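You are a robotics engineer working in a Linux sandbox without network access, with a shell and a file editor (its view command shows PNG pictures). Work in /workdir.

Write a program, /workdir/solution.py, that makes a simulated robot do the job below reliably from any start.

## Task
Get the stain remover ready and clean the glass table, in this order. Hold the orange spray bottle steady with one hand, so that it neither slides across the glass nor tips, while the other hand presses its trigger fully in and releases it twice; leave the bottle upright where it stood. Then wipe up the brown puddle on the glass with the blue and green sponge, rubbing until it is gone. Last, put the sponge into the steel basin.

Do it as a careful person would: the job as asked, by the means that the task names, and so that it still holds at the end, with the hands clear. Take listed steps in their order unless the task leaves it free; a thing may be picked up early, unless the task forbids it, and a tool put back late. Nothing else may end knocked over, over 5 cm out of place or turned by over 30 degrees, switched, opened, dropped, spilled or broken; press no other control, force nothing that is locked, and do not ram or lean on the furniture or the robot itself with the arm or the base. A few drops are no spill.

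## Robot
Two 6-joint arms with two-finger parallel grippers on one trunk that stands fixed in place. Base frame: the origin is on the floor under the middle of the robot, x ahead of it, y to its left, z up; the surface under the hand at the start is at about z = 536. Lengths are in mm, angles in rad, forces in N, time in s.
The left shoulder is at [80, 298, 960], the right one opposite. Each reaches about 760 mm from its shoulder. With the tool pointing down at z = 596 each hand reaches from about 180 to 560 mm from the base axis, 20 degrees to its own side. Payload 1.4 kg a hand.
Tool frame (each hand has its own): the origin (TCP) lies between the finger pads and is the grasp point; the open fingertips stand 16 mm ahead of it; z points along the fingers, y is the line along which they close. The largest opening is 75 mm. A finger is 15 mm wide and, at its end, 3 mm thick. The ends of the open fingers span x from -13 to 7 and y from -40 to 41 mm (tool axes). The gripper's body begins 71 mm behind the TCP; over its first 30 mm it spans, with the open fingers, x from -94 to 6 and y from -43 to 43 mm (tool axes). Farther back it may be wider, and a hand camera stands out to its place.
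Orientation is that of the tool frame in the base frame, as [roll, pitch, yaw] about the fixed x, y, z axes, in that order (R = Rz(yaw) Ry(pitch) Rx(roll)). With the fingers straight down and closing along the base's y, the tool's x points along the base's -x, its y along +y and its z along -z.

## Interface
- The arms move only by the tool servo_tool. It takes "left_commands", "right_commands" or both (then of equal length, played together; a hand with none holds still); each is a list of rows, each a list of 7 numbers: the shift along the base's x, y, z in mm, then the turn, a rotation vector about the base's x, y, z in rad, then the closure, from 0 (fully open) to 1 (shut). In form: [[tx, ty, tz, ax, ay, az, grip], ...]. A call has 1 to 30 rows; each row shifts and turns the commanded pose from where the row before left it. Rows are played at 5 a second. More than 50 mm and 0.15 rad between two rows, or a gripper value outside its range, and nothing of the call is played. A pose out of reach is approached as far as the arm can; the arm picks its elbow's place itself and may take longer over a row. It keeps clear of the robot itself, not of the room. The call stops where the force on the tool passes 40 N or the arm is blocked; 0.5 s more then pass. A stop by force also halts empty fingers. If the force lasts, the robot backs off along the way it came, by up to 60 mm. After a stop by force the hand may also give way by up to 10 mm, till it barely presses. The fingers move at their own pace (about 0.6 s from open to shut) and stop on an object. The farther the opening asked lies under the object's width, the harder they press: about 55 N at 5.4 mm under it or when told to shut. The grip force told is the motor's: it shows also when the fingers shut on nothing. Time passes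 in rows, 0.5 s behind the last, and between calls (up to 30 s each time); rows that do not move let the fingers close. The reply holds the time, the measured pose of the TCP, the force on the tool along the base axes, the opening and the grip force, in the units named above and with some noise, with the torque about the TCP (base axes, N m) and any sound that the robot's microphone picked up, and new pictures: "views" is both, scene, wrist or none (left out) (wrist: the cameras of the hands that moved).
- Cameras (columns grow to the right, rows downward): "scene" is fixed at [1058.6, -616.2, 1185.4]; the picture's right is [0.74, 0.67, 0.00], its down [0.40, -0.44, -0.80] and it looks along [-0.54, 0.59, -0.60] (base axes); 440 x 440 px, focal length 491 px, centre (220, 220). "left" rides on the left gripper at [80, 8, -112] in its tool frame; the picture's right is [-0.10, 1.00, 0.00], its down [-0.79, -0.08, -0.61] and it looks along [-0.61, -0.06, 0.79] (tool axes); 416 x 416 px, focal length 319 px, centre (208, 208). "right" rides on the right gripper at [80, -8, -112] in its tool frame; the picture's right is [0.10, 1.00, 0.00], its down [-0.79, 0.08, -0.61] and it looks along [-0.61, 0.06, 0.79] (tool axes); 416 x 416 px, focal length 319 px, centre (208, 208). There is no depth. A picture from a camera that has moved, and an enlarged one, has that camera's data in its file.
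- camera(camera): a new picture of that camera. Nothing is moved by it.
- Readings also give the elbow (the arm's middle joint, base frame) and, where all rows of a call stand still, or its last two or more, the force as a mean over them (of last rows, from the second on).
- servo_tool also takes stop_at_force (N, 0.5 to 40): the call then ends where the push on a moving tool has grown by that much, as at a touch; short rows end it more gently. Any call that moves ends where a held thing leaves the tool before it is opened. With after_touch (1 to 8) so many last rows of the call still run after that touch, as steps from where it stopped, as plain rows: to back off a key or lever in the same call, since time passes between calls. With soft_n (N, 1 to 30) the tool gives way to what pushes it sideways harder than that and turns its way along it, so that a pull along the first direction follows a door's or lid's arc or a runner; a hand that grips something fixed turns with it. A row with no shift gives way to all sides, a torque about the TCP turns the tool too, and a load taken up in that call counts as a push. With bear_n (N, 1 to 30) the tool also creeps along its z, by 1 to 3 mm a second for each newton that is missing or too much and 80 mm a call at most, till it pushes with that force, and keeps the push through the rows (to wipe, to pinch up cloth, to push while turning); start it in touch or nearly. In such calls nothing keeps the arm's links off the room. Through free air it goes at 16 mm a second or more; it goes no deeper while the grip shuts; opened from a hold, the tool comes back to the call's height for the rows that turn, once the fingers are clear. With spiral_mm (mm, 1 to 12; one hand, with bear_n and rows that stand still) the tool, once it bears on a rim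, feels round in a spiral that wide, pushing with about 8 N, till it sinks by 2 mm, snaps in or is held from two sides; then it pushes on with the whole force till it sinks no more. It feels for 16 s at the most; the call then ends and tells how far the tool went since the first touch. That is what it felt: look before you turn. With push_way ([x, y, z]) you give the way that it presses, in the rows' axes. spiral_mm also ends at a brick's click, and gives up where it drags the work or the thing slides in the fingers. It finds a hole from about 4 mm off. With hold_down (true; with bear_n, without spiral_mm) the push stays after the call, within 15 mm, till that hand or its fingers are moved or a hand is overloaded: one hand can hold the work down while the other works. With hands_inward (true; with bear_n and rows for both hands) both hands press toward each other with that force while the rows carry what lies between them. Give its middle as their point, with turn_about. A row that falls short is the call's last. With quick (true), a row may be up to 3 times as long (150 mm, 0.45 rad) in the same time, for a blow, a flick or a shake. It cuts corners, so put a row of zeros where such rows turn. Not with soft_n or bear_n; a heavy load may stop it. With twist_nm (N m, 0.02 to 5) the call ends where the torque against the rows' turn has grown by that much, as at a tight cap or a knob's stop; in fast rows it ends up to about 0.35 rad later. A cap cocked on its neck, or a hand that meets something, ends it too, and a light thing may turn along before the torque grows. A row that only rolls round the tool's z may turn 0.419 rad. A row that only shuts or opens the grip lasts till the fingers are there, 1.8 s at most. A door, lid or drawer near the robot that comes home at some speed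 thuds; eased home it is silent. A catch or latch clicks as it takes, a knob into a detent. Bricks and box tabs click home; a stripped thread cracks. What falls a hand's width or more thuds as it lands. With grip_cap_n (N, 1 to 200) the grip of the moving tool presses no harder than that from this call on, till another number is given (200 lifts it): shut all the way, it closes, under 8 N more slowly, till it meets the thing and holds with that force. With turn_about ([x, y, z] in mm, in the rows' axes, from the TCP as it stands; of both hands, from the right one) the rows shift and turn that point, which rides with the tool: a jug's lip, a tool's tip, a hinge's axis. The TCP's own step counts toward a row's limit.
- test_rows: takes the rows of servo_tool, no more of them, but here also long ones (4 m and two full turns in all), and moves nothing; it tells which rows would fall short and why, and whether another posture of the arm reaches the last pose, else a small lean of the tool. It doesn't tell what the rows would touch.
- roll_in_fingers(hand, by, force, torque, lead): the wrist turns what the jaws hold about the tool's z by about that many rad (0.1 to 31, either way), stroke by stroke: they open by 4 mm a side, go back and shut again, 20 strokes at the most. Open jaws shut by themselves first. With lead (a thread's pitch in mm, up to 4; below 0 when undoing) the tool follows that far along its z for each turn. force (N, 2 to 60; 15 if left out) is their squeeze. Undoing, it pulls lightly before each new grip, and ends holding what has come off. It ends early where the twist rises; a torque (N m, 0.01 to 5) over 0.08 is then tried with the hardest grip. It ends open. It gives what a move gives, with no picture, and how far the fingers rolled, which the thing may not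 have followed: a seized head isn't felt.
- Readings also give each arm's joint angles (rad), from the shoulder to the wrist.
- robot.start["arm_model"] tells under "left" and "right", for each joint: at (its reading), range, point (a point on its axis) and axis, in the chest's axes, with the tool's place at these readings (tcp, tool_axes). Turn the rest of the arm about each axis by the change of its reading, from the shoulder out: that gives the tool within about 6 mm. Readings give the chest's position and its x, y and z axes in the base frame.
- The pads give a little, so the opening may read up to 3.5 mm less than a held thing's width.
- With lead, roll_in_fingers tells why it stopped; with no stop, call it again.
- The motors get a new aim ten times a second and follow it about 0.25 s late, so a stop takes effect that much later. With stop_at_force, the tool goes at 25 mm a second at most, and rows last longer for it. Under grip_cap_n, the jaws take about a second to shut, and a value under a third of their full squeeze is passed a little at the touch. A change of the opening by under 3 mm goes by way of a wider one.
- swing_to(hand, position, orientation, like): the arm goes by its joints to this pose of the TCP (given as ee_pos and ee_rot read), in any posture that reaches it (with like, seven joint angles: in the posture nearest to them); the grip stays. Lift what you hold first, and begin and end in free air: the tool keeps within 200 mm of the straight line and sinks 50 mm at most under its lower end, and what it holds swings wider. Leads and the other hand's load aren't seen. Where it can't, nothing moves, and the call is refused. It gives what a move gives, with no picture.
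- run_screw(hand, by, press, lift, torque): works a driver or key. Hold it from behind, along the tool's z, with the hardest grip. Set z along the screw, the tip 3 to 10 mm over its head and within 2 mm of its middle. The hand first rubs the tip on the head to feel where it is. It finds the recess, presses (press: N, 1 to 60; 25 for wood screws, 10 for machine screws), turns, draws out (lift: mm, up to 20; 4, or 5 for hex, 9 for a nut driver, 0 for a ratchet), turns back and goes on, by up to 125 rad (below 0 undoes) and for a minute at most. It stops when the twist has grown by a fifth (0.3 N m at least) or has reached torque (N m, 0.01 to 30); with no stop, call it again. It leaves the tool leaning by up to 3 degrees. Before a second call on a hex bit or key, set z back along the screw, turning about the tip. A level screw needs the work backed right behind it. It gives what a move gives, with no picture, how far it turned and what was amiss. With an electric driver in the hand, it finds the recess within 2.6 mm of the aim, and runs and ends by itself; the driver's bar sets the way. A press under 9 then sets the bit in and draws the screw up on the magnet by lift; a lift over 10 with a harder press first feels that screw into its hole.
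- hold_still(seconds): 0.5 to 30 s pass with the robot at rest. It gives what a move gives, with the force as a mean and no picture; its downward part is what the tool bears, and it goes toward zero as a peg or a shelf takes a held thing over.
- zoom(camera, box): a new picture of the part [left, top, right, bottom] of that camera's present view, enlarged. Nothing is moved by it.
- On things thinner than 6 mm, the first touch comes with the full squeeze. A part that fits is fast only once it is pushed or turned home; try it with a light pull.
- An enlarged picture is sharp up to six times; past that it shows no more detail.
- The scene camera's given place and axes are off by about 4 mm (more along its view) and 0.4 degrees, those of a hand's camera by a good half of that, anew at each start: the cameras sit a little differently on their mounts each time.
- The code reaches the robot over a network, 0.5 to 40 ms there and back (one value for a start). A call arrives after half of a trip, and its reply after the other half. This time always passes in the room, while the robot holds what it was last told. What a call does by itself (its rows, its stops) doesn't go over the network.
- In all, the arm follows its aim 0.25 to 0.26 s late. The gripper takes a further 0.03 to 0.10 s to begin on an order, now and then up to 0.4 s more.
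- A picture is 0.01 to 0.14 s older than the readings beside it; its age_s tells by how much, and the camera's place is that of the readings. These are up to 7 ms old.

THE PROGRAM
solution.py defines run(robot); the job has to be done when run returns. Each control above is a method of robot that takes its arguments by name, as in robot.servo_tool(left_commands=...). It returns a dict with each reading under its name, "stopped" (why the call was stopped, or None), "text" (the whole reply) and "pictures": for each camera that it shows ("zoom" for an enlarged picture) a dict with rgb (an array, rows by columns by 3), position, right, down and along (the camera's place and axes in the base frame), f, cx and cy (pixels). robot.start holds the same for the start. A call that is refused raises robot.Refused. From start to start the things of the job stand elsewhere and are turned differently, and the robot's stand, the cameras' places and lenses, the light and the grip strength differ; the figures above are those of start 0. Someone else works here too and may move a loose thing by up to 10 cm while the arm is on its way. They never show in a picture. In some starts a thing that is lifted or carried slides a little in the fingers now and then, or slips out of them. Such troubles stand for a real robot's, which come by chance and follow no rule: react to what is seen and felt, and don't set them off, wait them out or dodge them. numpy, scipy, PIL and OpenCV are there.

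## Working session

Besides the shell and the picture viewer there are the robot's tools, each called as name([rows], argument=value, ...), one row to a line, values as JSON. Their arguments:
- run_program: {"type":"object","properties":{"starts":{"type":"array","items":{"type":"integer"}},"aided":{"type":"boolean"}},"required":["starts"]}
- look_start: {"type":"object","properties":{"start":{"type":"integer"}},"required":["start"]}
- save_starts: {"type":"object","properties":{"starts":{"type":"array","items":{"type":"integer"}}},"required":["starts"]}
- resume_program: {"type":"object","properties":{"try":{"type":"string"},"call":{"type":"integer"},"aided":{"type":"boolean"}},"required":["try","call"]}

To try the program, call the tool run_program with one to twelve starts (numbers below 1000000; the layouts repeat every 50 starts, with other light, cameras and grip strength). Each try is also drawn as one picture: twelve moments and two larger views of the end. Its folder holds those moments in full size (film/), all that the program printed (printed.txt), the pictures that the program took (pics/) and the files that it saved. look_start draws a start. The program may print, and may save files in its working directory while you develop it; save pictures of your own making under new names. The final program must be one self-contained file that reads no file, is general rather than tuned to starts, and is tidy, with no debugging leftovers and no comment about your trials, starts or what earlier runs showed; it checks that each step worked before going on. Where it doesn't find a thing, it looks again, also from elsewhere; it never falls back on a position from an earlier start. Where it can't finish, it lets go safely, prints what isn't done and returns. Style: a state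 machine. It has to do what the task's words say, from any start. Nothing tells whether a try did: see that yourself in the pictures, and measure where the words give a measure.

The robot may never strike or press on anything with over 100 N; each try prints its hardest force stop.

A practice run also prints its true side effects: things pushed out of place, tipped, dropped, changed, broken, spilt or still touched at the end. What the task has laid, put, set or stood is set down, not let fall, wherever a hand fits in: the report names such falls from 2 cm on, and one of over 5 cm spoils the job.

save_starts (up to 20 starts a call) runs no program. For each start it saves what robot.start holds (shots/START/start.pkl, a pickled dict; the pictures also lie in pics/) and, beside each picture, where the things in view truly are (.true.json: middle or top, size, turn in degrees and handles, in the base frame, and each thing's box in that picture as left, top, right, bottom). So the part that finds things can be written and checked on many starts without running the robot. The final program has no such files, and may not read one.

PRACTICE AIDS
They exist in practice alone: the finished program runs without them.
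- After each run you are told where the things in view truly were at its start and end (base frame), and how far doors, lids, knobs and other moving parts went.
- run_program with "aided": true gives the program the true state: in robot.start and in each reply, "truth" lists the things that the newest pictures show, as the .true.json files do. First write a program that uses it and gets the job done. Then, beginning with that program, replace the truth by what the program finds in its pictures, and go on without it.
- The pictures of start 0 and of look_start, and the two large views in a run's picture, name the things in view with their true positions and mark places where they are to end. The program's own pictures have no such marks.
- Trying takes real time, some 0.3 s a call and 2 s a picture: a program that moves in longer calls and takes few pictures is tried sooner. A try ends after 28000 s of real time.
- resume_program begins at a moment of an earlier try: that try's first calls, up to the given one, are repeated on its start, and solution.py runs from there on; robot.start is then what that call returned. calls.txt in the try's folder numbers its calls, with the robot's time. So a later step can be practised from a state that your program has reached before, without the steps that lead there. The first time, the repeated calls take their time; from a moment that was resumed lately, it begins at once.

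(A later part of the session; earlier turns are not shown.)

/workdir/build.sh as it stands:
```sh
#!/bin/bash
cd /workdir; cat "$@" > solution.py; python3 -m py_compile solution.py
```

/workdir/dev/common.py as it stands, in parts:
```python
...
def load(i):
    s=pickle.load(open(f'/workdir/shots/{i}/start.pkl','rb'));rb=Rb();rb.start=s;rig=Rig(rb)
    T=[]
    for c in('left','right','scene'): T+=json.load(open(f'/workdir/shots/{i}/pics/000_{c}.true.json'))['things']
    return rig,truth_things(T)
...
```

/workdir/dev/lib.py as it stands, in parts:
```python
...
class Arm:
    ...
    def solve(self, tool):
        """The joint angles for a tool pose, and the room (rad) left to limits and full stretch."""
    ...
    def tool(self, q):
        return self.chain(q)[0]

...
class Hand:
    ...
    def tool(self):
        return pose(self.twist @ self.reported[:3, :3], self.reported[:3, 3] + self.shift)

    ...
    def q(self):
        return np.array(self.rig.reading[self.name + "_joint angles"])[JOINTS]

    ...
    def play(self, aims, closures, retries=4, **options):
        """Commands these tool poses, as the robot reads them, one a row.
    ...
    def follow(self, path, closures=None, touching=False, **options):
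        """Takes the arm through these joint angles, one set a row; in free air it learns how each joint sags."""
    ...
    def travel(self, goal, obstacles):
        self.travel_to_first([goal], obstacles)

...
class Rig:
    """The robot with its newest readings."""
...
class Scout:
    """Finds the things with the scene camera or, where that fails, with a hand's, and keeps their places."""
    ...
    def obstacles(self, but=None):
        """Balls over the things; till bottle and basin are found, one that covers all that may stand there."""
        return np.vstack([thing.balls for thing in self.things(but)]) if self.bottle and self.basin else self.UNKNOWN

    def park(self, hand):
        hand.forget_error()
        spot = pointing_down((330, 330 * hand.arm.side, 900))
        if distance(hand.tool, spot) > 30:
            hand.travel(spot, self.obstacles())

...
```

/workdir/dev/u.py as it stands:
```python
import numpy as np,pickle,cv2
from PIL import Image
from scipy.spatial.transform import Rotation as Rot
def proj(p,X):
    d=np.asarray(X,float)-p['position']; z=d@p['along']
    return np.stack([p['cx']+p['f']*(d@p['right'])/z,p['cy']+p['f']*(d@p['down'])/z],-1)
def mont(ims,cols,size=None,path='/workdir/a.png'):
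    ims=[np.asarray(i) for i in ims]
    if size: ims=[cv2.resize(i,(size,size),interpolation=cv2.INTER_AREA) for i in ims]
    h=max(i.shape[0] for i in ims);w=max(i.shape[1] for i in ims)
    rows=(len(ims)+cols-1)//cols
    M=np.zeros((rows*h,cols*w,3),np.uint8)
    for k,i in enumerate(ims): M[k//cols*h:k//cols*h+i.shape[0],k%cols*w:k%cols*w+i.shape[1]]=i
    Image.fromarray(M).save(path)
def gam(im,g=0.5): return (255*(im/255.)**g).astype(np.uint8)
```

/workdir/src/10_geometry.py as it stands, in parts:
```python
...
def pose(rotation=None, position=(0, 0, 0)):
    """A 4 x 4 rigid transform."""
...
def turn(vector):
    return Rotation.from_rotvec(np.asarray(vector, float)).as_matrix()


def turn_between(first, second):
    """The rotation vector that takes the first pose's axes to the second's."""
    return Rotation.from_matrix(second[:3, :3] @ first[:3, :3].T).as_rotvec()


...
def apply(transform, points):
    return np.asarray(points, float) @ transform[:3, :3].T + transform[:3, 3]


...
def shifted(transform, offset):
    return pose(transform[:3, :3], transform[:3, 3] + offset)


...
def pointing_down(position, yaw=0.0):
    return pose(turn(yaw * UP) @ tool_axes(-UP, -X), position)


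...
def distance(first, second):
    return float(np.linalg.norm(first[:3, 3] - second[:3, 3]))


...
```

```bash
cd /workdir/dev; python3 - <<'E'
from common import *
np.set_printoptions(precision=1)
for k in(5,2):
    o=pickle.load(open(f'/workdir/runs/021_start{k}/joint.pkl','rb'));q0=o[1]['q'];S=[r for r in o if 'seen' in r]
    for r in o:
        print(f"{r['s']!s:>3}",' '.join(f'{v:6.1f}' for v in 1000*(r['aim']-r['q'])),'|',' '.join(f'{v:6.1f}' for v in 1000*(r['q']-q0)),'|',(apply(r['seen'],(0,0,200))-apply(S[1]['seen'],(0,0,200))) if 'seen' in r else '')
E
```

```text
  0    4.3    3.1   19.3  -15.7   -2.8    4.5 |   -7.0   -9.0  -38.0   -5.0   -7.0  -14.0 | [-3.3 -0.4 -1.4]
 12    9.3   18.1   -1.9   -3.9    7.0    7.3 |    0.0    0.0    0.0    0.0    0.0    0.0 | 
-12   -3.7    0.1  -32.5    4.5   -4.6    0.7 |  -11.0  -30.0   -3.0  -42.0  -22.0  -27.0 | [0. 0. 0.]
-10   -0.7    9.1  -30.7    8.3    0.2    3.5 |  -12.0  -35.0   -2.0  -43.0  -24.0  -27.0 | 
 -8    0.3   10.1   -8.9   -1.9    3.0    6.3 |  -11.0  -32.0  -21.0  -30.0  -24.0  -27.0 | [-0.6  0.4 -0.8]
 -6    2.3   12.1   -3.1    0.9    5.8    3.1 |  -11.0  -30.0  -24.0  -30.0  -24.0  -21.0 | 
 -4    2.3   13.1   -3.3    1.7    6.6    5.9 |   -9.0  -27.0  -21.0  -28.0  -22.0  -21.0 | [-1.8 -0.2 -0.9]
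 -2    4.3   15.1   -4.5    2.5    9.4    3.7 |   -9.0  -25.0  -17.0  -26.0  -22.0  -16.0 | 
  0    1.3   14.1   -2.7    2.3    2.2    6.5 |   -4.0  -20.0  -16.0  -23.0  -12.0  -16.0 | [-2.5 -0.7 -0.9]
  2    4.3   12.1   -6.9    3.1    5.0    4.3 |   -5.0  -14.0   -9.0  -21.0  -12.0  -11.0 | 
  4    3.3   11.1    0.9    0.9    7.8    5.1 |   -2.0   -9.0  -14.0  -16.0  -12.0   -9.0 | [-2.8 -0.3 -1.4]
  6    5.3    5.1    6.7   -5.3    8.6    7.9 |   -2.0    1.0  -17.0   -7.0  -10.0   -9.0 | 
  8    0.3    7.1    6.5   -0.5    4.4    7.7 |    5.0    3.0  -14.0   -9.0   -3.0   -6.0 | [-2.8  0.4 -1.5]
 10    2.3    6.1   12.3   -8.7    6.2    1.5 |    5.0    8.0  -17.0    2.0   -2.0    3.0 | 
 12    2.3    8.1   10.1   -1.9    9.0    4.3 |    7.0   10.0  -12.0   -2.0   -2.0    3.0 | [-3.2  0.4 -1.4]
 10    2.3    0.1   -4.7    2.3    2.2    1.5 |    5.0   14.0    0.0   -9.0    2.0    3.0 | 
  8    2.3   -1.9  -14.5    7.5    4.4   -1.3 |    3.0   12.0    7.0  -17.0   -3.0    3.0 | [-1.8  1.  -0.8]
  6    0.3   -3.9  -14.3    3.7    0.6   -4.1 |    3.0   10.0    4.0  -16.0   -2.0    3.0 | 
  4   -0.7   -5.9    0.9   -1.1   -1.2    0.1 |    2.0    8.0  -14.0  -14.0   -3.0   -4.0 | [-1.9  1.7 -1.1]
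  2   -0.7   -8.9    1.1   -3.9   -4.0   -0.7 |    0.0    7.0  -17.0  -14.0   -3.0   -6.0 | 
  0   -2.7  -10.9    2.3   -6.7   -4.8   -3.5 |    0.0    5.0  -21.0  -14.0   -5.0   -6.0 | [-1.1  2.1 -0.6]
 -2   -4.7  -14.9    6.5   -9.5   -7.6   -6.3 |    0.0    5.0  -28.0  -14.0   -5.0   -6.0 | 
 -4   -4.7  -16.9    6.7   -7.3   -6.4   -2.1 |   -2.0    3.0  -31.0  -19.0   -9.0  -13.0 | [-1.3  1.9 -0.6]
 -6   -4.7  -17.9    7.9   -6.1   -8.2   -4.9 |   -4.0    0.0  -35.0  -23.0  -10.0  -13.0 | 
 -8   -5.7  -15.9    3.1   -1.9   -9.0   -7.7 |   -5.0   -6.0  -33.0  -30.0  -12.0  -13.0 | [-0.6  1.5  0.1]
-10   -3.7  -14.9    0.3    0.3   -8.8   -3.5 |   -9.0  -11.0  -33.0  -35.0  -15.0  -20.0 | 
-12   -3.7  -15.9   -4.5    0.5   -9.6   -5.3 |  -11.0  -14.0  -31.0  -38.0  -17.0  -21.0 | [-0.6  1.1  0.3]
  0    1.3    3.1   11.3   -3.7    5.2    1.5 |   -4.0   -9.0  -30.0  -17.0  -15.0  -11.0 | 
 12    0.3   11.1   -3.9    5.1    7.0    0.3 |    9.0    7.0    2.0   -9.0    0.0    7.0 | 
  0   -5.7  -10.9   -9.7    0.3   -2.8   -3.5 |    3.0    5.0   -9.0  -21.0   -7.0   -6.0 | 
-12   -3.7  -18.9    2.5   -6.5   -5.6   -3.3 |  -11.0  -11.0  -38.0  -31.0  -21.0  -23.0 | 
  w   -3.7  -18.9    2.5   -6.5   -5.6   -3.3 |  -11.0  -11.0  -38.0  -31.0  -21.0  -23.0 | 
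  0    2.3    1.1    2.3    2.3    2.2    4.5 |   -5.0   -7.0  -21.0  -23.0  -12.0  -14.0 | 
  w    2.3    1.1    2.3    2.3    2.2    4.5 |   -5.0   -7.0  -21.0  -23.0  -12.0  -14.0 | 
 12    2.3   11.1  -10.9    3.1    5.0    2.3 |    7.0    7.0    9.0   -7.0    2.0    5.0 | 
  w    2.3   11.1   -6.9    3.1    7.0    2.3 |    7.0    7.0    5.0   -7.0    0.0    5.0 | 
  0    3.7   27.8  -37.0   23.0    1.4   -4.3 |  -13.0  -21.0  -44.0   -5.0  -16.0  -11.0 | [-1.3 -3.1  0.4]
 12    2.7   30.8  -64.2   34.8    2.2    1.5 |    0.0    0.0    0.0    0.0    0.0    0.0 | 
-12   -5.3   18.8  -71.8   34.2   -7.4   -7.1 |  -16.0  -36.0  -26.0  -33.0  -24.0  -25.0 | [0. 0. 0.]
-10   -3.3   17.8  -27.0   14.0   -0.6   -6.3 |  -16.0  -31.0  -68.0  -10.0  -28.0  -23.0 | 
 -8   -3.3   23.8  -62.2   35.8    0.2   -3.5 |  -14.0  -33.0  -30.0  -29.0  -26.0  -23.0 | [-0.3 -0.7  0.6]
 -6   -1.3   11.8  -16.4    7.6    3.0   -0.7 |  -14.0  -17.0  -73.0    2.0  -26.0  -23.0 | 
 -4   -0.3   26.8  -53.6   26.4    3.8    2.1 |  -13.0  -28.0  -33.0  -14.0  -24.0  -23.0 | [-0.6 -1.5  1.1]
 -2    1.7    9.8   -1.8    2.2    5.6    4.9 |  -13.0   -7.0  -82.0   13.0  -23.0  -23.0 | 
  0    1.7    7.8  -35.0   21.0    6.4    0.7 |  -11.0   -1.0  -46.0   -3.0  -21.0  -16.0 | [-1.6 -2.3  0.8]
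  2    3.7    4.8    8.8   -4.2    7.2    5.5 |  -11.0    6.0  -87.0   25.0  -19.0  -18.0 | 
  4    3.7   12.8  -29.4   14.6   10.0    6.3 |   -9.0    2.0  -46.0    9.0  -19.0  -16.0 | [-1.9 -2.3  0.4]
  6    3.7   21.8  -47.6   24.4    5.8    7.1 |   -7.0   -3.0  -25.0    2.0  -12.0  -14.0 | 
  8    2.7   23.8  -74.8   37.2    5.6    2.9 |   -4.0   -1.0    5.0   -8.0   -9.0   -7.0 | [-2.8 -2.4  0.2]
 10    4.7   13.8  -11.0   11.0    6.4    3.7 |   -4.0   13.0  -56.0   21.0   -7.0   -5.0 | 
 12    4.7   16.8  -53.2   25.8    7.2    5.5 |   -2.0   14.0  -11.0    9.0   -5.0   -4.0 | [-3.  -2.7  1.1]
 10    2.7   10.8  -27.0   12.0    3.4    3.7 |   -2.0   16.0  -40.0   20.0   -4.0   -5.0 | 
  8    0.7    8.8  -15.8    9.2    0.6    0.9 |   -2.0   14.0  -54.0   20.0   -4.0   -5.0 | [-2.6 -2.3  0.4]
  6    0.7  -15.2   34.4  -14.6    0.8   -1.9 |   -4.0   34.0 -107.0   41.0   -7.0   -5.0 | 
  4   -1.3  -40.2   90.6  -32.4   -2.0   -4.7 |   -4.0   55.0 -166.0   56.0   -7.0   -5.0 | [-0.5 -1.1  0.6]
  2   -1.3  -57.2  113.8  -49.2   -2.8   -0.5 |   -6.0   68.0 -192.0   70.0   -9.0  -12.0 | 
  0   -2.3  -35.2   45.0  -24.0   -4.6   -3.3 |   -7.0   42.0 -126.0   42.0  -10.0  -12.0 | [ 2.4 -1.7  3. ]
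 -2   -4.3  -27.2   38.2  -23.8   -7.4   -6.1 |   -7.0   30.0 -122.0   39.0  -10.0  -12.0 | 
 -4   -4.3  -14.2   20.4  -12.6   -8.2   -1.9 |   -9.0   13.0 -107.0   25.0  -12.0  -19.0 | [ 0.6 -0.8  1.1]
 -6   -2.3   13.8  -40.4   17.6   -4.0   -2.7 |  -13.0  -19.0  -49.0   -8.0  -19.0  -21.0 | 
 -8   -3.3   -4.2   14.8  -11.2   -4.8   -5.5 |  -14.0   -5.0 -107.0   18.0  -21.0  -21.0 | [ 0.4 -0.5  0.7]
-10   -3.3   -3.2   -9.0    7.0   -5.6   -1.3 |  -16.0  -10.0  -86.0   -3.0  -23.0  -28.0 | 
-12   -5.3   -7.2  -17.8    4.2   -8.4   -4.1 |  -16.0  -10.0  -80.0   -3.0  -23.0  -28.0 | [ 0.9 -0.3  1.1]
  0    3.7   13.8   -2.0    5.0    4.4    3.7 |  -13.0   -7.0  -79.0   13.0  -19.0  -19.0 | 
 12    2.7   -4.2   -1.2    0.8    4.2    3.5 |    0.0   35.0  -63.0   34.0   -2.0   -2.0 | 
  0   -2.3   -9.2    1.0   -3.0    1.4    0.7 |   -7.0   16.0  -82.0   21.0  -16.0  -16.0 | 
-12   -0.3  -19.2    7.2   -7.8   -3.4    2.9 |  -21.0    2.0 -105.0    9.0  -28.0  -35.0 | 
  w   -0.3  -19.2    9.2   -7.8   -3.4    0.9 |  -21.0    2.0 -107.0    9.0  -28.0  -33.0 | 
  0    4.7   25.8  -76.0   42.0    4.4    5.7 |  -14.0  -19.0   -5.0  -24.0  -19.0  -21.0 | 
  w    4.7   34.8 -102.0   53.0    4.4    5.7 |  -14.0  -28.0   21.0  -35.0  -19.0  -21.0 | 
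 12    4.7   37.8  -67.2   35.8    9.2    3.5 |   -2.0   -7.0    3.0   -1.0   -7.0   -2.0 | 
  w    4.7   37.8  -64.2   35.8    9.2    3.5 |   -2.0   -7.0    0.0   -1.0   -7.0   -2.0 | 
```

```bash
cd /workdir/dev; python3 - <<'E'
from common import *
np.set_printoptions(precision=1)
for k in(5,2):
    rig,_=load(k);A=rig.left.arm
    o=pickle.load(open(f'/workdir/runs/021_start{k}/joint.pkl','rb'));print(np.round(o[1]['q'],2).tolist(),A.solve(o[1]['rep'])[1],o[1]['rep'][:3,3])
    for r in o[::1][:36]:
        C=A.tool(r['aim'])
        print(f"{r['s']!s:>3}",(C-r['rep'])[:3,3],np.degrees(turn_between(r['rep'],C)),'| fk-rep',(A.tool(r['q'])-r['rep'])[:3,3],'| q-ik(rep)',np.round(1000*(r['q']-A.solve(r['rep'])[0])).astype(int),np.array(r['F']))
E
```

```text
[0.59, 1.01, 0.88, 1.25, 1.51, -0.03] 0.25928165697048255 [429.5  40.7 840.7]
  0 [-3.  -1.7 -5.7] [0.1 0.5 0. ] | fk-rep [-0.3 -0.3  0.4] | q-ik(rep) [ 0  0 -1  1 -1  1] [-6.6  4.5 -0.7]
 12 [-2.  -2.1 -7.3] [ 0.7  0.3 -0.1] | fk-rep [0.6 0.2 0.3] | q-ik(rep) [-1  0 -1  0  0 -1] [ 0.9 -0.3  1.2]
-12 [ 6.3 -2.6  7.4] [-0.9 -1.1  0.2] | fk-rep [-0.1  0.5 -0.2] | q-ik(rep) [ 0  2 -2  3  1 -2] [ 9.7 -6.  -1.1]
-10 [ 4.2 -2.2  3.2] [-0.4 -0.6  0.2] | fk-rep [0.2 0.2 0. ] | q-ik(rep) [-1  1 -2  1  0 -1] [ 0.   0.3 -1.1]
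 -8 [ 1.3 -0.7 -2. ] [ 0.1 -0.1  0.3] | fk-rep [-0.1  0.1  0.5] | q-ik(rep) [ 0 -2  1  0  0 -2] [-0.1 -0.7  1.4]
 -6 [-0.6  0.2 -4.2] [0.5 0.3 0.1] | fk-rep [0.2 0.  0.6] | q-ik(rep) [-1 -1 -1  1 -1  0] [ 1.4 -0.9  0.8]
 -4 [-0.5  0.4 -5.1] [0.6 0.3 0.3] | fk-rep [0.5 0.1 0.1] | q-ik(rep) [ 0 -1  1 -2  1  0] [ 1.5 -0.9  0.9]
 -2 [-1.3  0.2 -6. ] [0.8 0.3 0. ] | fk-rep [ 0.   0.  -0.3] | q-ik(rep) [ 0 -1  3 -2  0  1] [1.  0.  2.9]
  0 [-1.4  0.  -5.3] [0.4 0.6 0.3] | fk-rep [ 0.2 -0.4  0.3] | q-ik(rep) [ 0  0 -2  0 -1  1] [ 3.6 -1.4  1.1]
  2 [-1.  -0.5 -4.3] [ 0.6  0.4 -0. ] | fk-rep [ 0.1  0.4 -0.6] | q-ik(rep) [-1  3 -3  2  0 -1] [-11.3   7.   -0.4]
  4 [-1.9  0.4 -5.2] [0.7 0.4 0.2] | fk-rep [-0.2 -0.2 -0.1] | q-ik(rep) [ 0 -1  3 -2 -1  1] [-2.9  2.2  0.3]
  6 [-1.5 -0.4 -4.1] [0.6 0.1 0.2] | fk-rep [ 0.2  0.1 -0.1] | q-ik(rep) [-1  1 -2  1  0  0] [-0.6  1.4  1. ]
  8 [-1.8  1.5 -4.8] [0.6 0.5 0.3] | fk-rep [ 0.1 -0.  -0.3] | q-ik(rep) [ 0  1  0  0  0 -2] [2.2 1.1 1.2]
 10 [-1.6  1.5 -5.4] [ 0.7  0.3 -0.1] | fk-rep [-0.   0.6  0.2] | q-ik(rep) [-1  0 -1  3  0 -1] [-2.9  2.4  0. ]
 12 [-2.4  1.6 -5.7] [0.9 0.4 0.1] | fk-rep [ 0.1 -0.4  0. ] | q-ik(rep) [ 1  0  1 -2  0  0] [ 0.9 -0.9  0.6]
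 10 [ 0.2 -0.7  0.9] [ 0.1 -0.2 -0.1] | fk-rep [ 0.1  0.3 -0.1] | q-ik(rep) [ 0 -1  3 -2  1 -1] [ 8.1 -5.3  0.3]
  8 [ 2.2 -1.3  4.3] [-0.1 -0.5 -0.2] | fk-rep [0.5 0.2 0.2] | q-ik(rep) [-1  3 -6  4  0  0] [ 6.8 -4.7  0.1]
  6 [ 3.  -1.8  4.6] [-0.4 -0.6 -0.2] | fk-rep [ 0.2 -0.  -0.2] | q-ik(rep) [-1  3 -5  4 -1  0] [ 0.   0.9 -0.9]
  4 [ 1.1 -0.5  2.5] [-0.3 -0.3  0.1] | fk-rep [ 0.4 -0.1  0.1] | q-ik(rep) [ 0  1 -3  0  1  1] [-3.8  2.2 -0.5]
  2 [ 1.9 -0.9  3.7] [-0.5 -0.5 -0. ] | fk-rep [0.6 0.3 0.1] | q-ik(rep) [-1  2 -5  2  2 -1] [-3.8  2.7 -1.8]
  0 [ 2.7 -1.   4.7] [-0.8 -0.7 -0.1] | fk-rep [ 0.5 -0.2  0.6] | q-ik(rep) [-1  0 -2  0 -1 -1] [-1.2 -0.3 -1.1]
 -2 [ 2.5 -0.4  4.6] [-0.8 -0.6 -0.2] | fk-rep [-0.1 -0.1 -0.3] | q-ik(rep) [ 1  1 -1  1  1 -1] [-3.7  3.2 -1. ]
 -4 [2.3 0.  6.1] [-0.9 -0.6  0.1] | fk-rep [-0.   0.1  0.3] | q-ik(rep) [ 0  1 -3  3 -1 -1] [-6.9  4.2 -1.4]
 -6 [ 2.1 -0.3  6. ] [-1.  -0.6 -0. ] | fk-rep [ 0.3 -0.3 -0.1] | q-ik(rep) [ 0  0  0 -2 -1  1] [-5.2  2.6 -2.2]
 -8 [ 1.9 -0.1  6.6] [-0.9 -0.5 -0.2] | fk-rep [-0.1 -0.5  0.1] | q-ik(rep) [ 1  0  0 -1  0  1] [ 6.9 -4.3  0.6]
-10 [ 1.8 -0.2  7.3] [-0.8 -0.5  0.1] | fk-rep [0.4 0.3 0.6] | q-ik(rep) [-1  0 -2  2  1  1] [ 9.3 -5.   0.2]
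-12 [ 2.5 -0.4  8.1] [-1.  -0.6 -0. ] | fk-rep [ 0.   0.8 -0.2] | q-ik(rep) [-2  1 -1  2 -1  1] [ 4.5 -2.8 -0.2]
  0 [-1.6  2.1 -4.1] [0.6 0.4 0.1] | fk-rep [ 0.3  0.7 -0.1] | q-ik(rep) [-2 -1  2 -1 -1  0] [-10.8   7.7  -0.7]
 12 [-0.4  1.8 -3.8] [0.7 0.3 0.1] | fk-rep [0.3 0.1 0. ] | q-ik(rep) [-1 -2  4 -4  0  1] [ 4.4 -2.3  0.7]
  0 [4.8 0.  6.7] [-0.8 -1.   0.1] | fk-rep [ 0.5  0.2 -0.3] | q-ik(rep) [-1  0  1 -2  1 -1] [-5.7  2.6 -2.1]
-12 [ 3.3 -0.1  8.1] [-1.  -0.9  0. ] | fk-rep [0.3 0.8 0.2] | q-ik(rep) [-2  0 -2  2 -1 -1] [ 0.  -0.5 -1. ]
  w [ 3.2 -0.2  8. ] [-1.  -0.9  0. ] | fk-rep [0.2 0.7 0.1] | q-ik(rep) [-2  0 -1  2 -1 -1] [ 3.3 -2.  -0.7]
  0 [-1.3  0.2 -1. ] [0.3 0.2 0.2] | fk-rep [ 0.3  0.2 -0.1] | q-ik(rep) [-1  1 -1  0  0  0] [ 1.8 -0.5  0.8]
  w [-1.2  0.1 -1.1] [0.3 0.1 0.1] | fk-rep [ 0.4  0.1 -0.2] | q-ik(rep) [ 0 -1  3 -4  1 -1] [-0.1 -0.5  0.3]
 12 [-0.1 -0.2 -3.1] [0.4 0.1 0. ] | fk-rep [-0.5  0.5 -0.7] | q-ik(rep) [ 0 -1  6 -3  0  0] [-9.7  8.3  0.4]
  w [-0.3  0.2 -3.1] [ 0.6  0.1 -0. ] | fk-rep [-0.   0.   0.2] | q-ik(rep) [ 0 -1  1  0  0  0] [-5.9  4.1  0. ]
[0.35, 1.25, 0.45, 1.45, 1.5, -0.29] 0.02949999975447554 [509.5 139.3 831.4]
  0 [-1.7 -0.8 -3.9] [ 0.3  0.7 -0.5] | fk-rep [0.  0.1 0.4] | q-ik(rep) [  0   4 -10   6  -1  -1] [-0.8  0.8  1.4]
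 12 [ 0.6 -1.8  0.2] [ 0.2  0.1 -0.1] | fk-rep [ 0.  -0.5 -0.5] | q-ik(rep) [ 1  5 -7  3  0  0] [-9.2  2.4 -0.2]
-12 [4.2 0.8 8.2] [-0.7 -0.9 -0.2] | fk-rep [0.2 0.4 0.2] | q-ik(rep) [-1  1 -2  1  0 -2] [-5.9  1.6 -2.1]
-10 [ 0.6  1.7 -2.1] [ 0.   0.2 -0.1] | fk-rep [0.1 0.  0. ] | q-ik(rep) [ 0 -1  2 -1  0  0] [-5.7  2.6 -0.3]
 -8 [1.5 1.3 3.5] [ 0.  -0.2 -0.1] | fk-rep [ 0.1 -0.1  0. ] | q-ik(rep) [ 1 -2  4 -3  1  0] [ 8.5 -3.2 -1.2]
 -6 [ 0.4  0.8 -1.8] [0.2 0.1 0. ] | fk-rep [ 0.  -0.3 -0.1] | q-ik(rep) [ 1  3 -7  3  0  0] [-0.4 -0.3  0.5]
 -4 [1.6 0.  0.5] [ 0.2 -0.1  0.1] | fk-rep [ 0.4 -0.2  0.6] | q-ik(rep) [  0   5 -12   6   1   0] [ 4.6 -1.1 -0.5]
 -2 [-1.5  0.4 -3.9] [0.5 0.6 0.3] | fk-rep [-0.2  0.1  0.3] | q-ik(rep) [  0   7 -14   9   0   1] [-4.4  1.7  0.4]
  0 [ 1.4 -0.   4.5] [ 0.2 -0.5 -0. ] | fk-rep [ 0.4  0.1 -0.1] | q-ik(rep) [ -1   5 -10   5   0   0] [ 5.9 -2.7 -1.2]
  2 [-1.9 -0.3 -4.9] [0.6 0.5 0.1] | fk-rep [-0.3  0.  -0.6] | q-ik(rep) [ 0 -5 12 -6  0 -1] [-5.9  1.6  0.1]
  4 [ 0.6 -1.2  1.2] [ 0.5 -0.3  0.1] | fk-rep [ 0.  -0.6  0.4] | q-ik(rep) [ 1 -2  2 -2  0  0] [-4.1  1.8 -0.6]
  6 [ 0.4 -1.2  0.8] [ 0.3 -0.2  0.2] | fk-rep [-0.1  0.2 -0.1] | q-ik(rep) [ 0 -5 11 -6  1  1] [-4.4  1.3 -1. ]
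  8 [ 2.8 -1.8  5.8] [-0.  -0.8 -0. ] | fk-rep [-0.3 -0.2 -0.4] | q-ik(rep) [ 0 -1  4 -2 -1  0] [-7.4  3.2 -0.3]
 10 [-2.  -0.7 -3.3] [0.6 0.5 0. ] | fk-rep [ 0.5 -0.2  0.3] | q-ik(rep) [ 0  1 -4  0  1  1] [-7.2  2.6  1.7]
 12 [ 2.4 -2.3  4.8] [ 0.2 -0.8  0.1] | fk-rep [ 0.4 -0.2  0.4] | q-ik(rep) [ 0  0 -1 -1  1  1] [-6.7  3.2 -0.7]
 10 [ 0.6 -0.9  1.2] [ 0.  -0.2  0. ] | fk-rep [-0.2  0.4  0. ] | q-ik(rep) [-1 -4  8 -3 -2 -2] [-8.1  2.7 -0.2]
  8 [ 0.1 -0.  -0.3] [ 0.   0.1 -0. ] | fk-rep [0.3 0.2 0.1] | q-ik(rep) [-1 -1  1 -1 -1 -1] [-5.2  2.7  0.1]
  6 [-1.7  0.4 -1.4] [ 0.2  0.4 -0.1] | fk-rep [-0.3  0.  -0.6] | q-ik(rep) [  0   7 -11   7   0   1] [-5.2  1.9  1.1]
  4 [-4.5  1.6 -2. ] [ 0.2  1.  -0.3] | fk-rep [-0.2 -0.5 -0.2] | q-ik(rep) [  1 -20  41 -22   0   0] [0.3 0.3 0.2]
  2 [-2.5  1.1  1.1] [ 0.   0.4 -0. ] | fk-rep [ 0.3 -0.1  0.4] | q-ik(rep) [  0  21 -44  22   1  -1] [ 0.3 -0.2 -0.6]
  0 [ 1.4 -0.1  6.5] [-0.5 -0.8 -0.1] | fk-rep [ 0.1 -0.2  0.5] | q-ik(rep) [  1 -13  23 -13   1   0] [-1.2  1.4 -1.4]
 -2 [1.4 0.4 3.7] [-0.6 -0.5 -0.2] | fk-rep [-0.4 -0.1 -0. ] | q-ik(rep) [ 1  3 -6  5  1  0] [-1.1 -0.2  0. ]
 -4 [1.3 0.5 2.2] [-0.6 -0.3  0.1] | fk-rep [0.4 0.  0.4] | q-ik(rep) [ 0 -4  7 -5  0 -1] [-4.3  1.3  0.6]
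 -6 [2.1 0.2 3.2] [-0.4 -0.4 -0. ] | fk-rep [-0.   0.4  0.3] | q-ik(rep) [-1 -1  2  0 -1 -1] [-8.6  2.5 -0.5]
 -8 [ 0.9  0.6 -1.4] [-0.3 -0.  -0.2] | fk-rep [ 0.2 -0.3  0.2] | q-ik(rep) [  0   5 -12   6  -1  -1] [-2.9  1.6  0.3]
-10 [1.2 0.7 4.3] [-0.5 -0.4  0. ] | fk-rep [0.7 0.1 0.6] | q-ik(rep) [-1 -4  4 -4 -1 -2] [ 4.9 -3.  -2.2]
-12 [ 3.4 -0.2  7.8] [-0.9 -1.  -0. ] | fk-rep [-0.  -0.5  0.3] | q-ik(rep) [ 1  1 -3  1 -1  0] [ 2.5 -0.3 -0.6]
  0 [-2.   0.1 -5.4] [0.5 0.8 0. ] | fk-rep [0.7 0.5 0.5] | q-ik(rep) [ -1   9 -21  11  -1  -1] [1.  0.3 1.9]
 12 [ 0.3 -0.8  2.3] [ 0.1 -0.3  0.1] | fk-rep [0.1 0.1 0.1] | q-ik(rep) [  0   5 -10   6  -1   0] [ 8.6 -1.6 -1.6]
  0 [1.9 1.1 3.8] [-0.2 -0.6  0.2] | fk-rep [-0.   0.4 -0.2] | q-ik(rep) [-1  0  0  0 -1 -1] [-5.5  1.4 -0.5]
-12 [ 2.7 -1.5  7.8] [-0.6 -1.1  0.1] | fk-rep [ 0.5 -0.2  0.4] | q-ik(rep) [  0   4 -10   4   1  -1] [-3.8 -0.4 -1. ]
  w [ 1.9 -1.2  6.8] [-0.5 -0.9  0.2] | fk-rep [ 0.  -0.1 -0.1] | q-ik(rep) [ 0 -5 11 -7  0  2] [-0.3 -0.5 -1.6]
  0 [ 0.8 -2.9  5.5] [ 0.1 -0.4  0.1] | fk-rep [-0.5 -0.5 -0.3] | q-ik(rep) [1 0 1 0 0 1] [ 9.3 -1.7 -0.7]
  w [ 2.9 -3.6  7.6] [ 0.  -0.8  0.1] | fk-rep [-0.1 -0.7 -0. ] | q-ik(rep) [ 1  3 -6  3  1  2] [ 6.5 -2.1  0.3]
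 12 [ 0.3 -1.3 -1.3] [ 0.6  0.1 -0. ] | fk-rep [ 0.2 -0.3  0.6] | q-ik(rep) [ 0  0 -3  2 -1  0] [-10.    4.1   0.5]
  w [-0.7 -0.5 -2.3] [ 0.7  0.5 -0. ] | fk-rep [-0.2  0.3  0.2] | q-ik(rep) [-1  3 -7  6 -1  0] [-5.8  2.   0. ]
```

```bash
cd /workdir; head -8 runs/021_start2/calls.txt; cat > dev/exp_noise.py <<'E'


def run(robot):
    np.set_printoptions(suppress=True,precision=1)
    def show(tag,r): print(tag,r['time'],r['left_ee_pos'],np.round(r['left_joint angles'],3)[[1,3]].tolist())
    z=[0,0,0,0,0,0,0]
    for k in range(4): show('right only',robot.servo_tool(right_commands=[z]*3))
    for k in range(3): show('hold',robot.hold_still(seconds=1.0))
    for k in range(5): show('left still 1',robot.servo_tool(left_commands=[z]))
    for k in range(4): show('left still 6',robot.servo_tool(left_commands=[z]*6))
    for k in range(4): show('left jaws',robot.servo_tool(left_commands=[z[:6]+[0.1*k]]*2))
    for k in range(6): show('left tiny',robot.servo_tool(left_commands=[[0,0,0.01,0,0,0,0]]))
    for k in range(4): show('right only',robot.servo_tool(right_commands=[[0,0,3,0,0,0,0]]*3))
E
./build.sh src/[0-6]* dev/exp_noise.py
```

```text
1 1.8 s servo_tool
2 4.5 s servo_tool
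3 9.5 s servo_tool
4 9.5 s camera
5 10.5 s servo_tool
6 10.6 s camera
7 11.5 s servo_tool
8 12.3 s servo_tool
```

resume_program(try="021_start2", call=7)

```text
start 2: the program ran to its end; ended at 45 s after 30 calls; force stops 0; side effects: sponge was laid on the spill, not wiped over it; picture: runs/022_start2/film.png
truly, at the start (base frame, mm): small spray bottle middle [602.0, 59.0, 648.0], turned 176.0 degrees; small spray bottle trigger middle [633.0, 57.0, 716.0], turned to -0.0 degrees (shut 0.0, open 20.0); sponge middle [578.0, 272.0, 552.0]; steel basin middle [570.0, -215.0, 575.0], turned 32.0 degrees
truly, at the end (base frame, mm): small spray bottle middle [602.0, 59.0, 648.0], turned 176.0 degrees; small spray bottle trigger middle [633.0, 57.0, 716.0], turned to -0.0 degrees (shut 0.0, open 20.0); sponge middle [578.0, 272.0, 552.0]; steel basin middle [570.0, -215.0, 575.0], turned 32.0 degrees
truly, parts that move: small spray bottle trigger turns from 0 (shut) to 20 (open) degrees: -0 at the start, -0 to -0 on the way, -0 at the end
right only 12.6 [509.5, 138.3, 829.7] [1.262, 0.429]
right only 13.7 [509.4, 138.3, 829.7] [1.262, 0.429]
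right only 14.8 [509.4, 138.3, 829.6] [1.262, 0.429]
right only 15.9 [509.4, 138.3, 829.6] [1.262, 0.429]
hold 17.5 [509.3, 138.3, 829.6] [1.262, 0.431]
hold 19.0 [509.3, 138.3, 829.6] [1.262, 0.431]
hold 20.5 [509.2, 138.3, 829.5] [1.262, 0.431]
left still 1 21.2 [509.2, 138.3, 829.5] [1.262, 0.431]
left still 1 22.0 [509.2, 138.3, 829.5] [1.262, 0.431]
left still 1 22.7 [509.1, 138.3, 829.5] [1.262, 0.431]
left still 1 23.4 [509.1, 138.3, 829.5] [1.262, 0.431]
left still 1 24.2 [509.1, 138.3, 829.5] [1.262, 0.431]
left still 6 25.9 [509.1, 138.3, 829.5] [1.262, 0.431]
left still 6 27.6 [509.1, 138.1, 829.5] [1.262, 0.433]
left still 6 29.4 [509.1, 138.1, 829.4] [1.262, 0.433]
left still 6 31.1 [509.0, 138.1, 829.4] [1.262, 0.433]
left jaws 32.0 [509.0, 138.1, 829.4] [1.262, 0.433]
left jaws 33.2 [509.2, 138.0, 830.1] [1.267, 0.417]
left jaws 34.3 [511.6, 137.3, 835.5] [1.274, 0.38]
left jaws 35.8 [511.6, 137.3, 834.7] [1.276, 0.38]
left tiny 36.8 [511.3, 137.4, 834.7] [1.276, 0.382]
left tiny 37.5 [511.3, 137.4, 834.7] [1.276, 0.382]
left tiny 38.2 [511.3, 137.4, 834.6] [1.276, 0.382]
left tiny 39.0 [511.3, 137.4, 834.6] [1.276, 0.382]
left tiny 39.7 [511.3, 137.4, 834.6] [1.276, 0.382]
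left tiny 40.4 [511.3, 137.4, 834.6] [1.276, 0.382]
right only 41.6 [511.2, 137.4, 834.5] [1.276, 0.382]
right only 42.7 [511.2, 137.4, 834.5] [1.276, 0.382]
right only 43.8 [511.2, 137.4, 834.5] [1.276, 0.382]
right only 45.0 [511.2, 137.4, 834.5] [1.276, 0.382]
```

```bash
cd /workdir; cat > dev/exp_servo.py <<'E'


import pickle
def run(robot):
    np.set_printoptions(suppress=True,precision=1,linewidth=200)
    rig=Rig(robot);sc=Scout(rig)
    for h in rig.hands: sc.park(h)
    rng=np.random.default_rng(1);log=[]
    DEAD=np.array([1.2,1.2,2,2.5,3,6])/1000
    def step(h,goal,gain):
        qd=h.arm.solve(goal)[0];q=h.arm.solve(h.reported)[0];e=qd-q
        way=np.where(np.abs(e)>DEAD,np.sign(e),0);aim=np.where(way!=0,qd+gain*way*h.SLACK,q)
        h.play([h.arm.tool(aim)],[0]);log.append((h.name,aim,way,h.arm.solve(h.reported)[0],q,np.array(rig.reading[h.name+'_contact_force']),np.array(rig.reading[h.name+'_ft_torque'])))
        return distance(h.reported,goal)
    for h,room in((rig.left,1.0),(rig.right,0.3),(rig.left,0.12)):
        for x in range(300,800,2):
            base=pointing_down((x,250*h.arm.side,850))@pose(turn(-0.5*Y))
            if h.arm.solve(base)[1]<room and x>400: break
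        h.travel(base,sc.obstacles());print(h.name,x,h.arm.solve(base)[1],h.q.round(2).tolist())
        for name in('old',1.0,0.8):
            E=[]
            for k in range(6):
                d=rng.normal(size=3);goal=shifted(base,3*d/np.linalg.norm(d))
                if name=='old':
                    row=[]
                    for _ in range(4): h.follow([h.arm.solve(goal)[0]]);row.append(distance(h.reported,goal))
                else: row=[step(h,goal,name) for _ in range(4)]
                E.append(row)
            print(name,np.mean(E,0),np.max(E,0),'min',np.min(E,1))
    pickle.dump(log,open('servo.pkl','wb'))
E
./build.sh src/[0-6]* dev/exp_servo.py
```

```text
(no output)
```

run_program(starts=[5,2,7])

```text
start 5: the program ran to its end; ended at 178 s after 221 calls; force stops 0; side effects: sponge was laid on the spill, not wiped over it; picture: runs/023_start5/film.png
truly, at the start (base frame, mm): small spray bottle middle [508.0, -33.0, 648.0], turned -51.0 degrees; small spray bottle trigger middle [489.0, -9.0, 716.0], turned to -0.0 degrees (shut 0.0, open 20.0); sponge middle [537.0, 186.0, 552.0]; steel basin middle [678.0, -243.0, 575.0], turned 69.0 degrees
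truly, at the end (base frame, mm): small spray bottle middle [508.0, -33.0, 648.0], turned -51.0 degrees; small spray bottle trigger middle [489.0, -9.0, 716.0], turned to -0.0 degrees (shut 0.0, open 20.0); sponge middle [537.0, 186.0, 552.0]; steel basin middle [678.0, -243.0, 575.0], turned 69.0 degrees
truly, parts that move: small spray bottle trigger turns from 0 (shut) to 20 (open) degrees: -0 at the start, -0 to -0 on the way, -0 at the end
left 402 0.809369685073059 [0.17, 0.15, 2.24, 0.26, 1.65, 0.15]
old [2.4 2.  2.  2. ] [4.1 3.9 2.7 3.3] min [1.5 1.1 1.1 1.4 1.7 1.3]
1.0 [2.6 1.9 1.5 1.7] [4.2 2.9 2.4 2.4] min [1.6 1.6 1.2 1.5 0.2 1.4]
0.8 [1.7 1.2 1.4 1.2] [2.7 2.6 1.7 1.9] min [0.7 1.1 0.6 1.2 1.1 0.3]
right 626 0.2888798522619163 [0.1, 1.0, 0.9, 0.74, 1.61, 0.08]
old [3.2 4.3 2.9 2.7] [5.8 8.9 5.8 4.2] min [1.4 2.7 2.  2.  1.3 0.6]
1.0 [3.7 2.7 2.6 2.3] [7.5 4.4 3.9 3.3] min [3.3 1.1 1.7 1.1 1.  2.9]
0.8 [3.2 3.  3.  3.3] [4.2 4.2 4.4 5. ] min [1.1 4.2 3.9 2.3 1.7 2. ]
left 644 0.11525550622745186 [0.09, 1.11, 0.67, 0.85, 1.61, 0.08]
old [5.9 7.1 4.6 5.2] [11.6 15.1  8.5  9.4] min [2.  1.5 2.5 4.3 1.6 6.5]
1.0 [2.1 3.6 2.7 2.2] [5.3 5.6 5.9 3.5] min [1.7 2.  1.5 1.4 0.3 0.9]
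0.8 [5.2 3.8 4.7 3.5] [12.8  7.   7.4  6.5] min [1.6 6.3 1.  2.4 3.9 4.2]

start 2: the program ran to its end; ended at 177 s after 221 calls; force stops 0; side effects: sponge was laid on the spill, not wiped over it; picture: runs/023_start2/film.png
truly, at the start (base frame, mm): small spray bottle middle [602.0, 59.0, 648.0], turned 176.0 degrees; small spray bottle trigger middle [633.0, 57.0, 716.0], turned to -0.0 degrees (shut 0.0, open 20.0); sponge middle [578.0, 272.0, 552.0]; steel basin middle [570.0, -215.0, 575.0], turned 32.0 degrees
truly, at the end (base frame, mm): small spray bottle middle [602.0, 59.0, 648.0], turned 176.0 degrees; small spray bottle trigger middle [633.0, 57.0, 716.0], turned to -0.0 degrees (shut 0.0, open 20.0); sponge middle [578.0, 272.0, 552.0]; steel basin middle [570.0, -215.0, 575.0], turned 32.0 degrees
truly, parts that move: small spray bottle trigger turns from 0 (shut) to 20 (open) degrees: -0 at the start, -0 to -0 on the way, -0 at the end
left 402 0.8095718486838996 [0.17, 0.15, 2.25, 0.25, 1.65, 0.14]
old [2.7 2.5 1.6 2.3] [4.9 6.8 2.1 3.4] min [1.2 1.3 1.1 1.3 2.  1. ]
1.0 [1.9 1.6 1.3 1.7] [3.3 2.2 1.9 2.9] min [1.4 0.9 0.5 0.7 0.4 0.9]
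0.8 [1.6 1.1 0.9 1.1] [2.1 1.8 1.5 1.4] min [0.9 1.  0.4 0.9 1.4 0.2]
right 626 0.2886295158840494 [0.09, 0.99, 0.92, 0.74, 1.61, 0.08]
old [2.9 2.8 2.2 2.7] [4.9 4.3 4.4 5.1] min [1.9 1.5 0.8 1.8 2.2 1. ]
1.0 [3.4 2.1 2.4 2.6] [6.7 3.3 4.4 6.1] min [2.  1.5 0.9 1.2 0.5 2.8]
0.8 [2.9 2.5 1.9 1.8] [8.8 4.8 2.9 3.2] min [0.8 2.9 2.4 1.3 1.  0.6]
left 644 0.11501379044123552 [0.09, 1.12, 0.65, 0.87, 1.62, 0.08]
old [2.6 2.  2.9 4.8] [5.4 3.  3.7 9.4] min [0.6 1.8 1.8 1.9 1.  2.5]
1.0 [3.5 4.2 3.7 3.1] [ 7.4 11.8  4.9  5.4] min [3.  1.8 1.6 1.9 0.6 2. ]
0.8 [3.1 2.4 2.4 2.5] [5.1 2.8 3.6 5.9] min [2.8 2.7 1.1 1.9 1.6 0.6]

start 7: the program ran to its end; ended at 173 s after 221 calls; force stops 0; side effects: sponge was laid on the spill, not wiped over it; picture: runs/023_start7/film.png
truly, at the start (base frame, mm): small spray bottle middle [518.0, -47.0, 648.0], turned -125.0 degrees; small spray bottle trigger middle [536.0, -22.0, 716.0], turned to -0.0 degrees (shut 0.0, open 20.0); sponge middle [531.0, 223.0, 552.0]; steel basin middle [658.0, -276.0, 575.0], turned 48.0 degrees
truly, at the end (base frame, mm): small spray bottle middle [518.0, -47.0, 648.0], turned -125.0 degrees; small spray bottle trigger middle [536.0, -22.0, 716.0], turned to -0.0 degrees (shut 0.0, open 20.0); sponge middle [531.0, 223.0, 552.0]; steel basin middle [658.0, -276.0, 575.0], turned 48.0 degrees
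truly, parts that move: small spray bottle trigger turns from 0 (shut) to 20 (open) degrees: -0 at the start, -0 to -0 on the way, -0 at the end
left 402 0.8099785163584472 [0.17, 0.16, 2.23, 0.26, 1.65, 0.14]
old [1.5 2.1 1.7 1.8] [2.7 4.3 2.5 3.2] min [0.6 1.4 1.  1.1 0.8 0.7]
1.0 [2.5 2.  1.4 1.4] [4.5 5.5 2.  2.4] min [1.1 0.7 1.5 0.7 1.1 1.2]
0.8 [1.9 1.4 1.4 1.4] [3.6 1.6 1.8 1.9] min [0.9 1.2 0.6 1.4 1.3 1.1]
right 626 0.28766625552920916 [0.1, 1.0, 0.89, 0.74, 1.61, 0.08]
old [3.7 2.7 4.2 4.1] [5.8 4.1 8.3 5.4] min [1.5 1.6 2.5 3.1 1.8 1.5]
1.0 [4.1 3.1 3.  1.9] [6.1 4.3 4.2 3.7] min [3.7 0.3 2.  2.1 1.6 1.2]
0.8 [2.9 2.5 2.7 2.2] [6.4 4.2 4.  4.3] min [2.  1.2 1.  0.9 3.3 1.4]
left 644 0.11404801694392631 [0.09, 1.12, 0.66, 0.87, 1.61, 0.08]
old [4.6 2.5 2.6 2.4] [7.3 5.  3.6 3.3] min [2.2 2.3 2.  1.3 1.1 1.3]
1.0 [3.5 2.4 2.5 2.3] [7.4 3.5 4.9 3.6] min [2.9 0.9 1.8 1.2 1.1 0.8]
0.8 [2.7 2.9 3.1 1.3] [6.4 5.8 5.9 1.9] min [1.5 1.9 0.7 1.6 1.  0.7]
```

```bash
cd /workdir/dev; python3 - <<'E'
from common import *
np.set_printoptions(precision=1)
for k in(5,2,7):
    o=pickle.load(open(f'/workdir/runs/023_start{k}/servo.pkl','rb'))
    for part in(o[:48],o[48:96]):
        A=np.array([r[1] for r in part]);W=np.array([r[2] for r in part]);Q=np.array([r[3] for r in part]);Q0=np.array([r[4] for r in part])
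        L=1000*(A-Q);mv=np.abs(Q-Q0)>0.0015
        up=np.array([np.median(L[(W[:,j]>0)&mv[:,j],j]) for j in range(6)]);dn=np.array([np.median(L[(W[:,j]<0)&mv[:,j],j]) for j in range(6)])
        sd=np.array([np.std(L[(W[:,j]>0)&mv[:,j],j]) for j in range(6)])
        print(k,part[0][0],'slack',(up-dn)/2,'bias',(up+dn)/2,'sd',sd)
E
```

```text
5 left slack [ 2.6 10.   7.2  3.1  2.7  1.9] bias [-0.6  0.3 -2.2  1.2 -0.8 -3.8] sd [2.  1.7 3.3 4.8 1.2 3.4]
5 right slack [ 2.1 15.   5.3  2.5  1.9  4.9] bias [-0.3 -2.5  3.3 -2.6 -1.7  0.2] sd [1.3 4.4 5.1 2.7 2.9 0. ]
2 left slack [2.6 9.2 6.3 2.9 3.  5.1] bias [-1.1 -2.8  0.3  0.6  0.3  0.4] sd [1.8 2.7 2.2 2.5 2.  1.2]
2 right slack [ 2.9 14.1  5.3  3.5  3.5  nan] bias [ 0.1 -1.4  0.1 -1.6  1.3  nan] sd [1.  2.6 7.1 4.4 2.5 nan]
7 left slack [ 3.6 10.4  6.4  4.5  2.4  6. ] bias [ 0.4  1.9 -2.3  1.9  2.5  1.9] sd [1.8 2.3 5.1 3.3 2.5 2.4]
7 right slack [ 2.7 15.8  8.3  3.2  nan  5.4] bias [-1.  -0.6 -1.3  0.7  nan -1.9] sd [1.1 4.3 9.3 5.3 nan 0. ]
numpy/_core/fromnumeric.py:3860: RuntimeWarning: Mean of empty slice.
  return _methods._mean(a, axis=axis, dtype=dtype,
numpy/_core/_methods.py:144: RuntimeWarning: invalid value encountered in scalar divide
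  ret = ret.dtype.type(ret / rcount)
numpy/_core/_methods.py:222: RuntimeWarning: Degrees of freedom <= 0 for slice
  ret = _var(a, axis=axis, dtype=dtype, out=out, ddof=ddof,
numpy/_core/_methods.py:180: RuntimeWarning: invalid value encountered in divide
  arrmean = um.true_divide(arrmean, div, out=arrmean,
numpy/_core/_methods.py:214: RuntimeWarning: invalid value encountered in scalar divide
  ret = ret.dtype.type(ret / rcount)
```

```bash
cd /workdir/dev; python3 - <<'E'
from common import *
np.set_printoptions(precision=1)
rig,_=load(5)
def jac(A,q):
    T=A.tool(q);return np.array([np.r_[(A.tool(q+d)-T)[:3,3]/1000,turn_between(T,A.tool(q+d))]/1e-5 for d in np.eye(6)*1e-5])
for k in(5,2,7):
    o=pickle.load(open(f'/workdir/runs/023_start{k}/servo.pkl','rb'))
    for part in(o[:48],o[48:96]):
        A=getattr(rig,part[0][0]).arm
        tau=np.array([jac(A,r[3])@np.r_[r[5],r[6]] for r in part]);L=np.array([r[1]-r[3] for r in part])
        print(k,part[0][0],'K',np.array([np.polyfit(L[:,j],tau[:,j],1)[0] for j in range(6)]),'corr',10*np.array([np.corrcoef(L[:,j],tau[:,j])[0,1] for j in range(6)]),'tau sd',tau.std(0).round(2).tolist())
E
```

```text
5 left K [-29.  -18.4 -90.6  24.4   7.2  -7.4] corr [-4.2 -3.7 -5.8  1.9  1.7 -3.7] tau sd [0.23, 0.45, 0.9, 0.57, 0.11, 0.06]
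5 right K [ -46.    11.1 -122.6   45.7    3.    -1.8] corr [-3.4  1.2 -4.7  1.4  0.8 -0.7] tau sd [0.31, 1.13, 1.99, 1.68, 0.09, 0.05]
2 left K [ -37.8  -13.7 -114.2   24.8   10.5   -4.4] corr [-4.8 -2.5 -5.8  1.5  2.6 -2. ] tau sd [0.23, 0.48, 1.09, 0.66, 0.1, 0.05]
2 right K [-24.8  24.5 -94.4  57.4   3.8  13.9] corr [-2.5  3.6 -4.1  1.5  1.2  3.8] tau sd [0.26, 0.92, 1.86, 1.68, 0.08, 0.05]
7 left K [ -21.8   -8.  -107.9   10.     3.4   -6.3] corr [-2.8 -1.7 -6.6  0.9  0.9 -3.7] tau sd [0.25, 0.4, 0.96, 0.6, 0.12, 0.06]
7 right K [-54.    8.9 -49.9  39.3   6.2  -3.8] corr [-4.3  1.2 -3.3  2.   1.3 -2.3] tau sd [0.28, 1.1, 1.85, 1.55, 0.08, 0.05]
```

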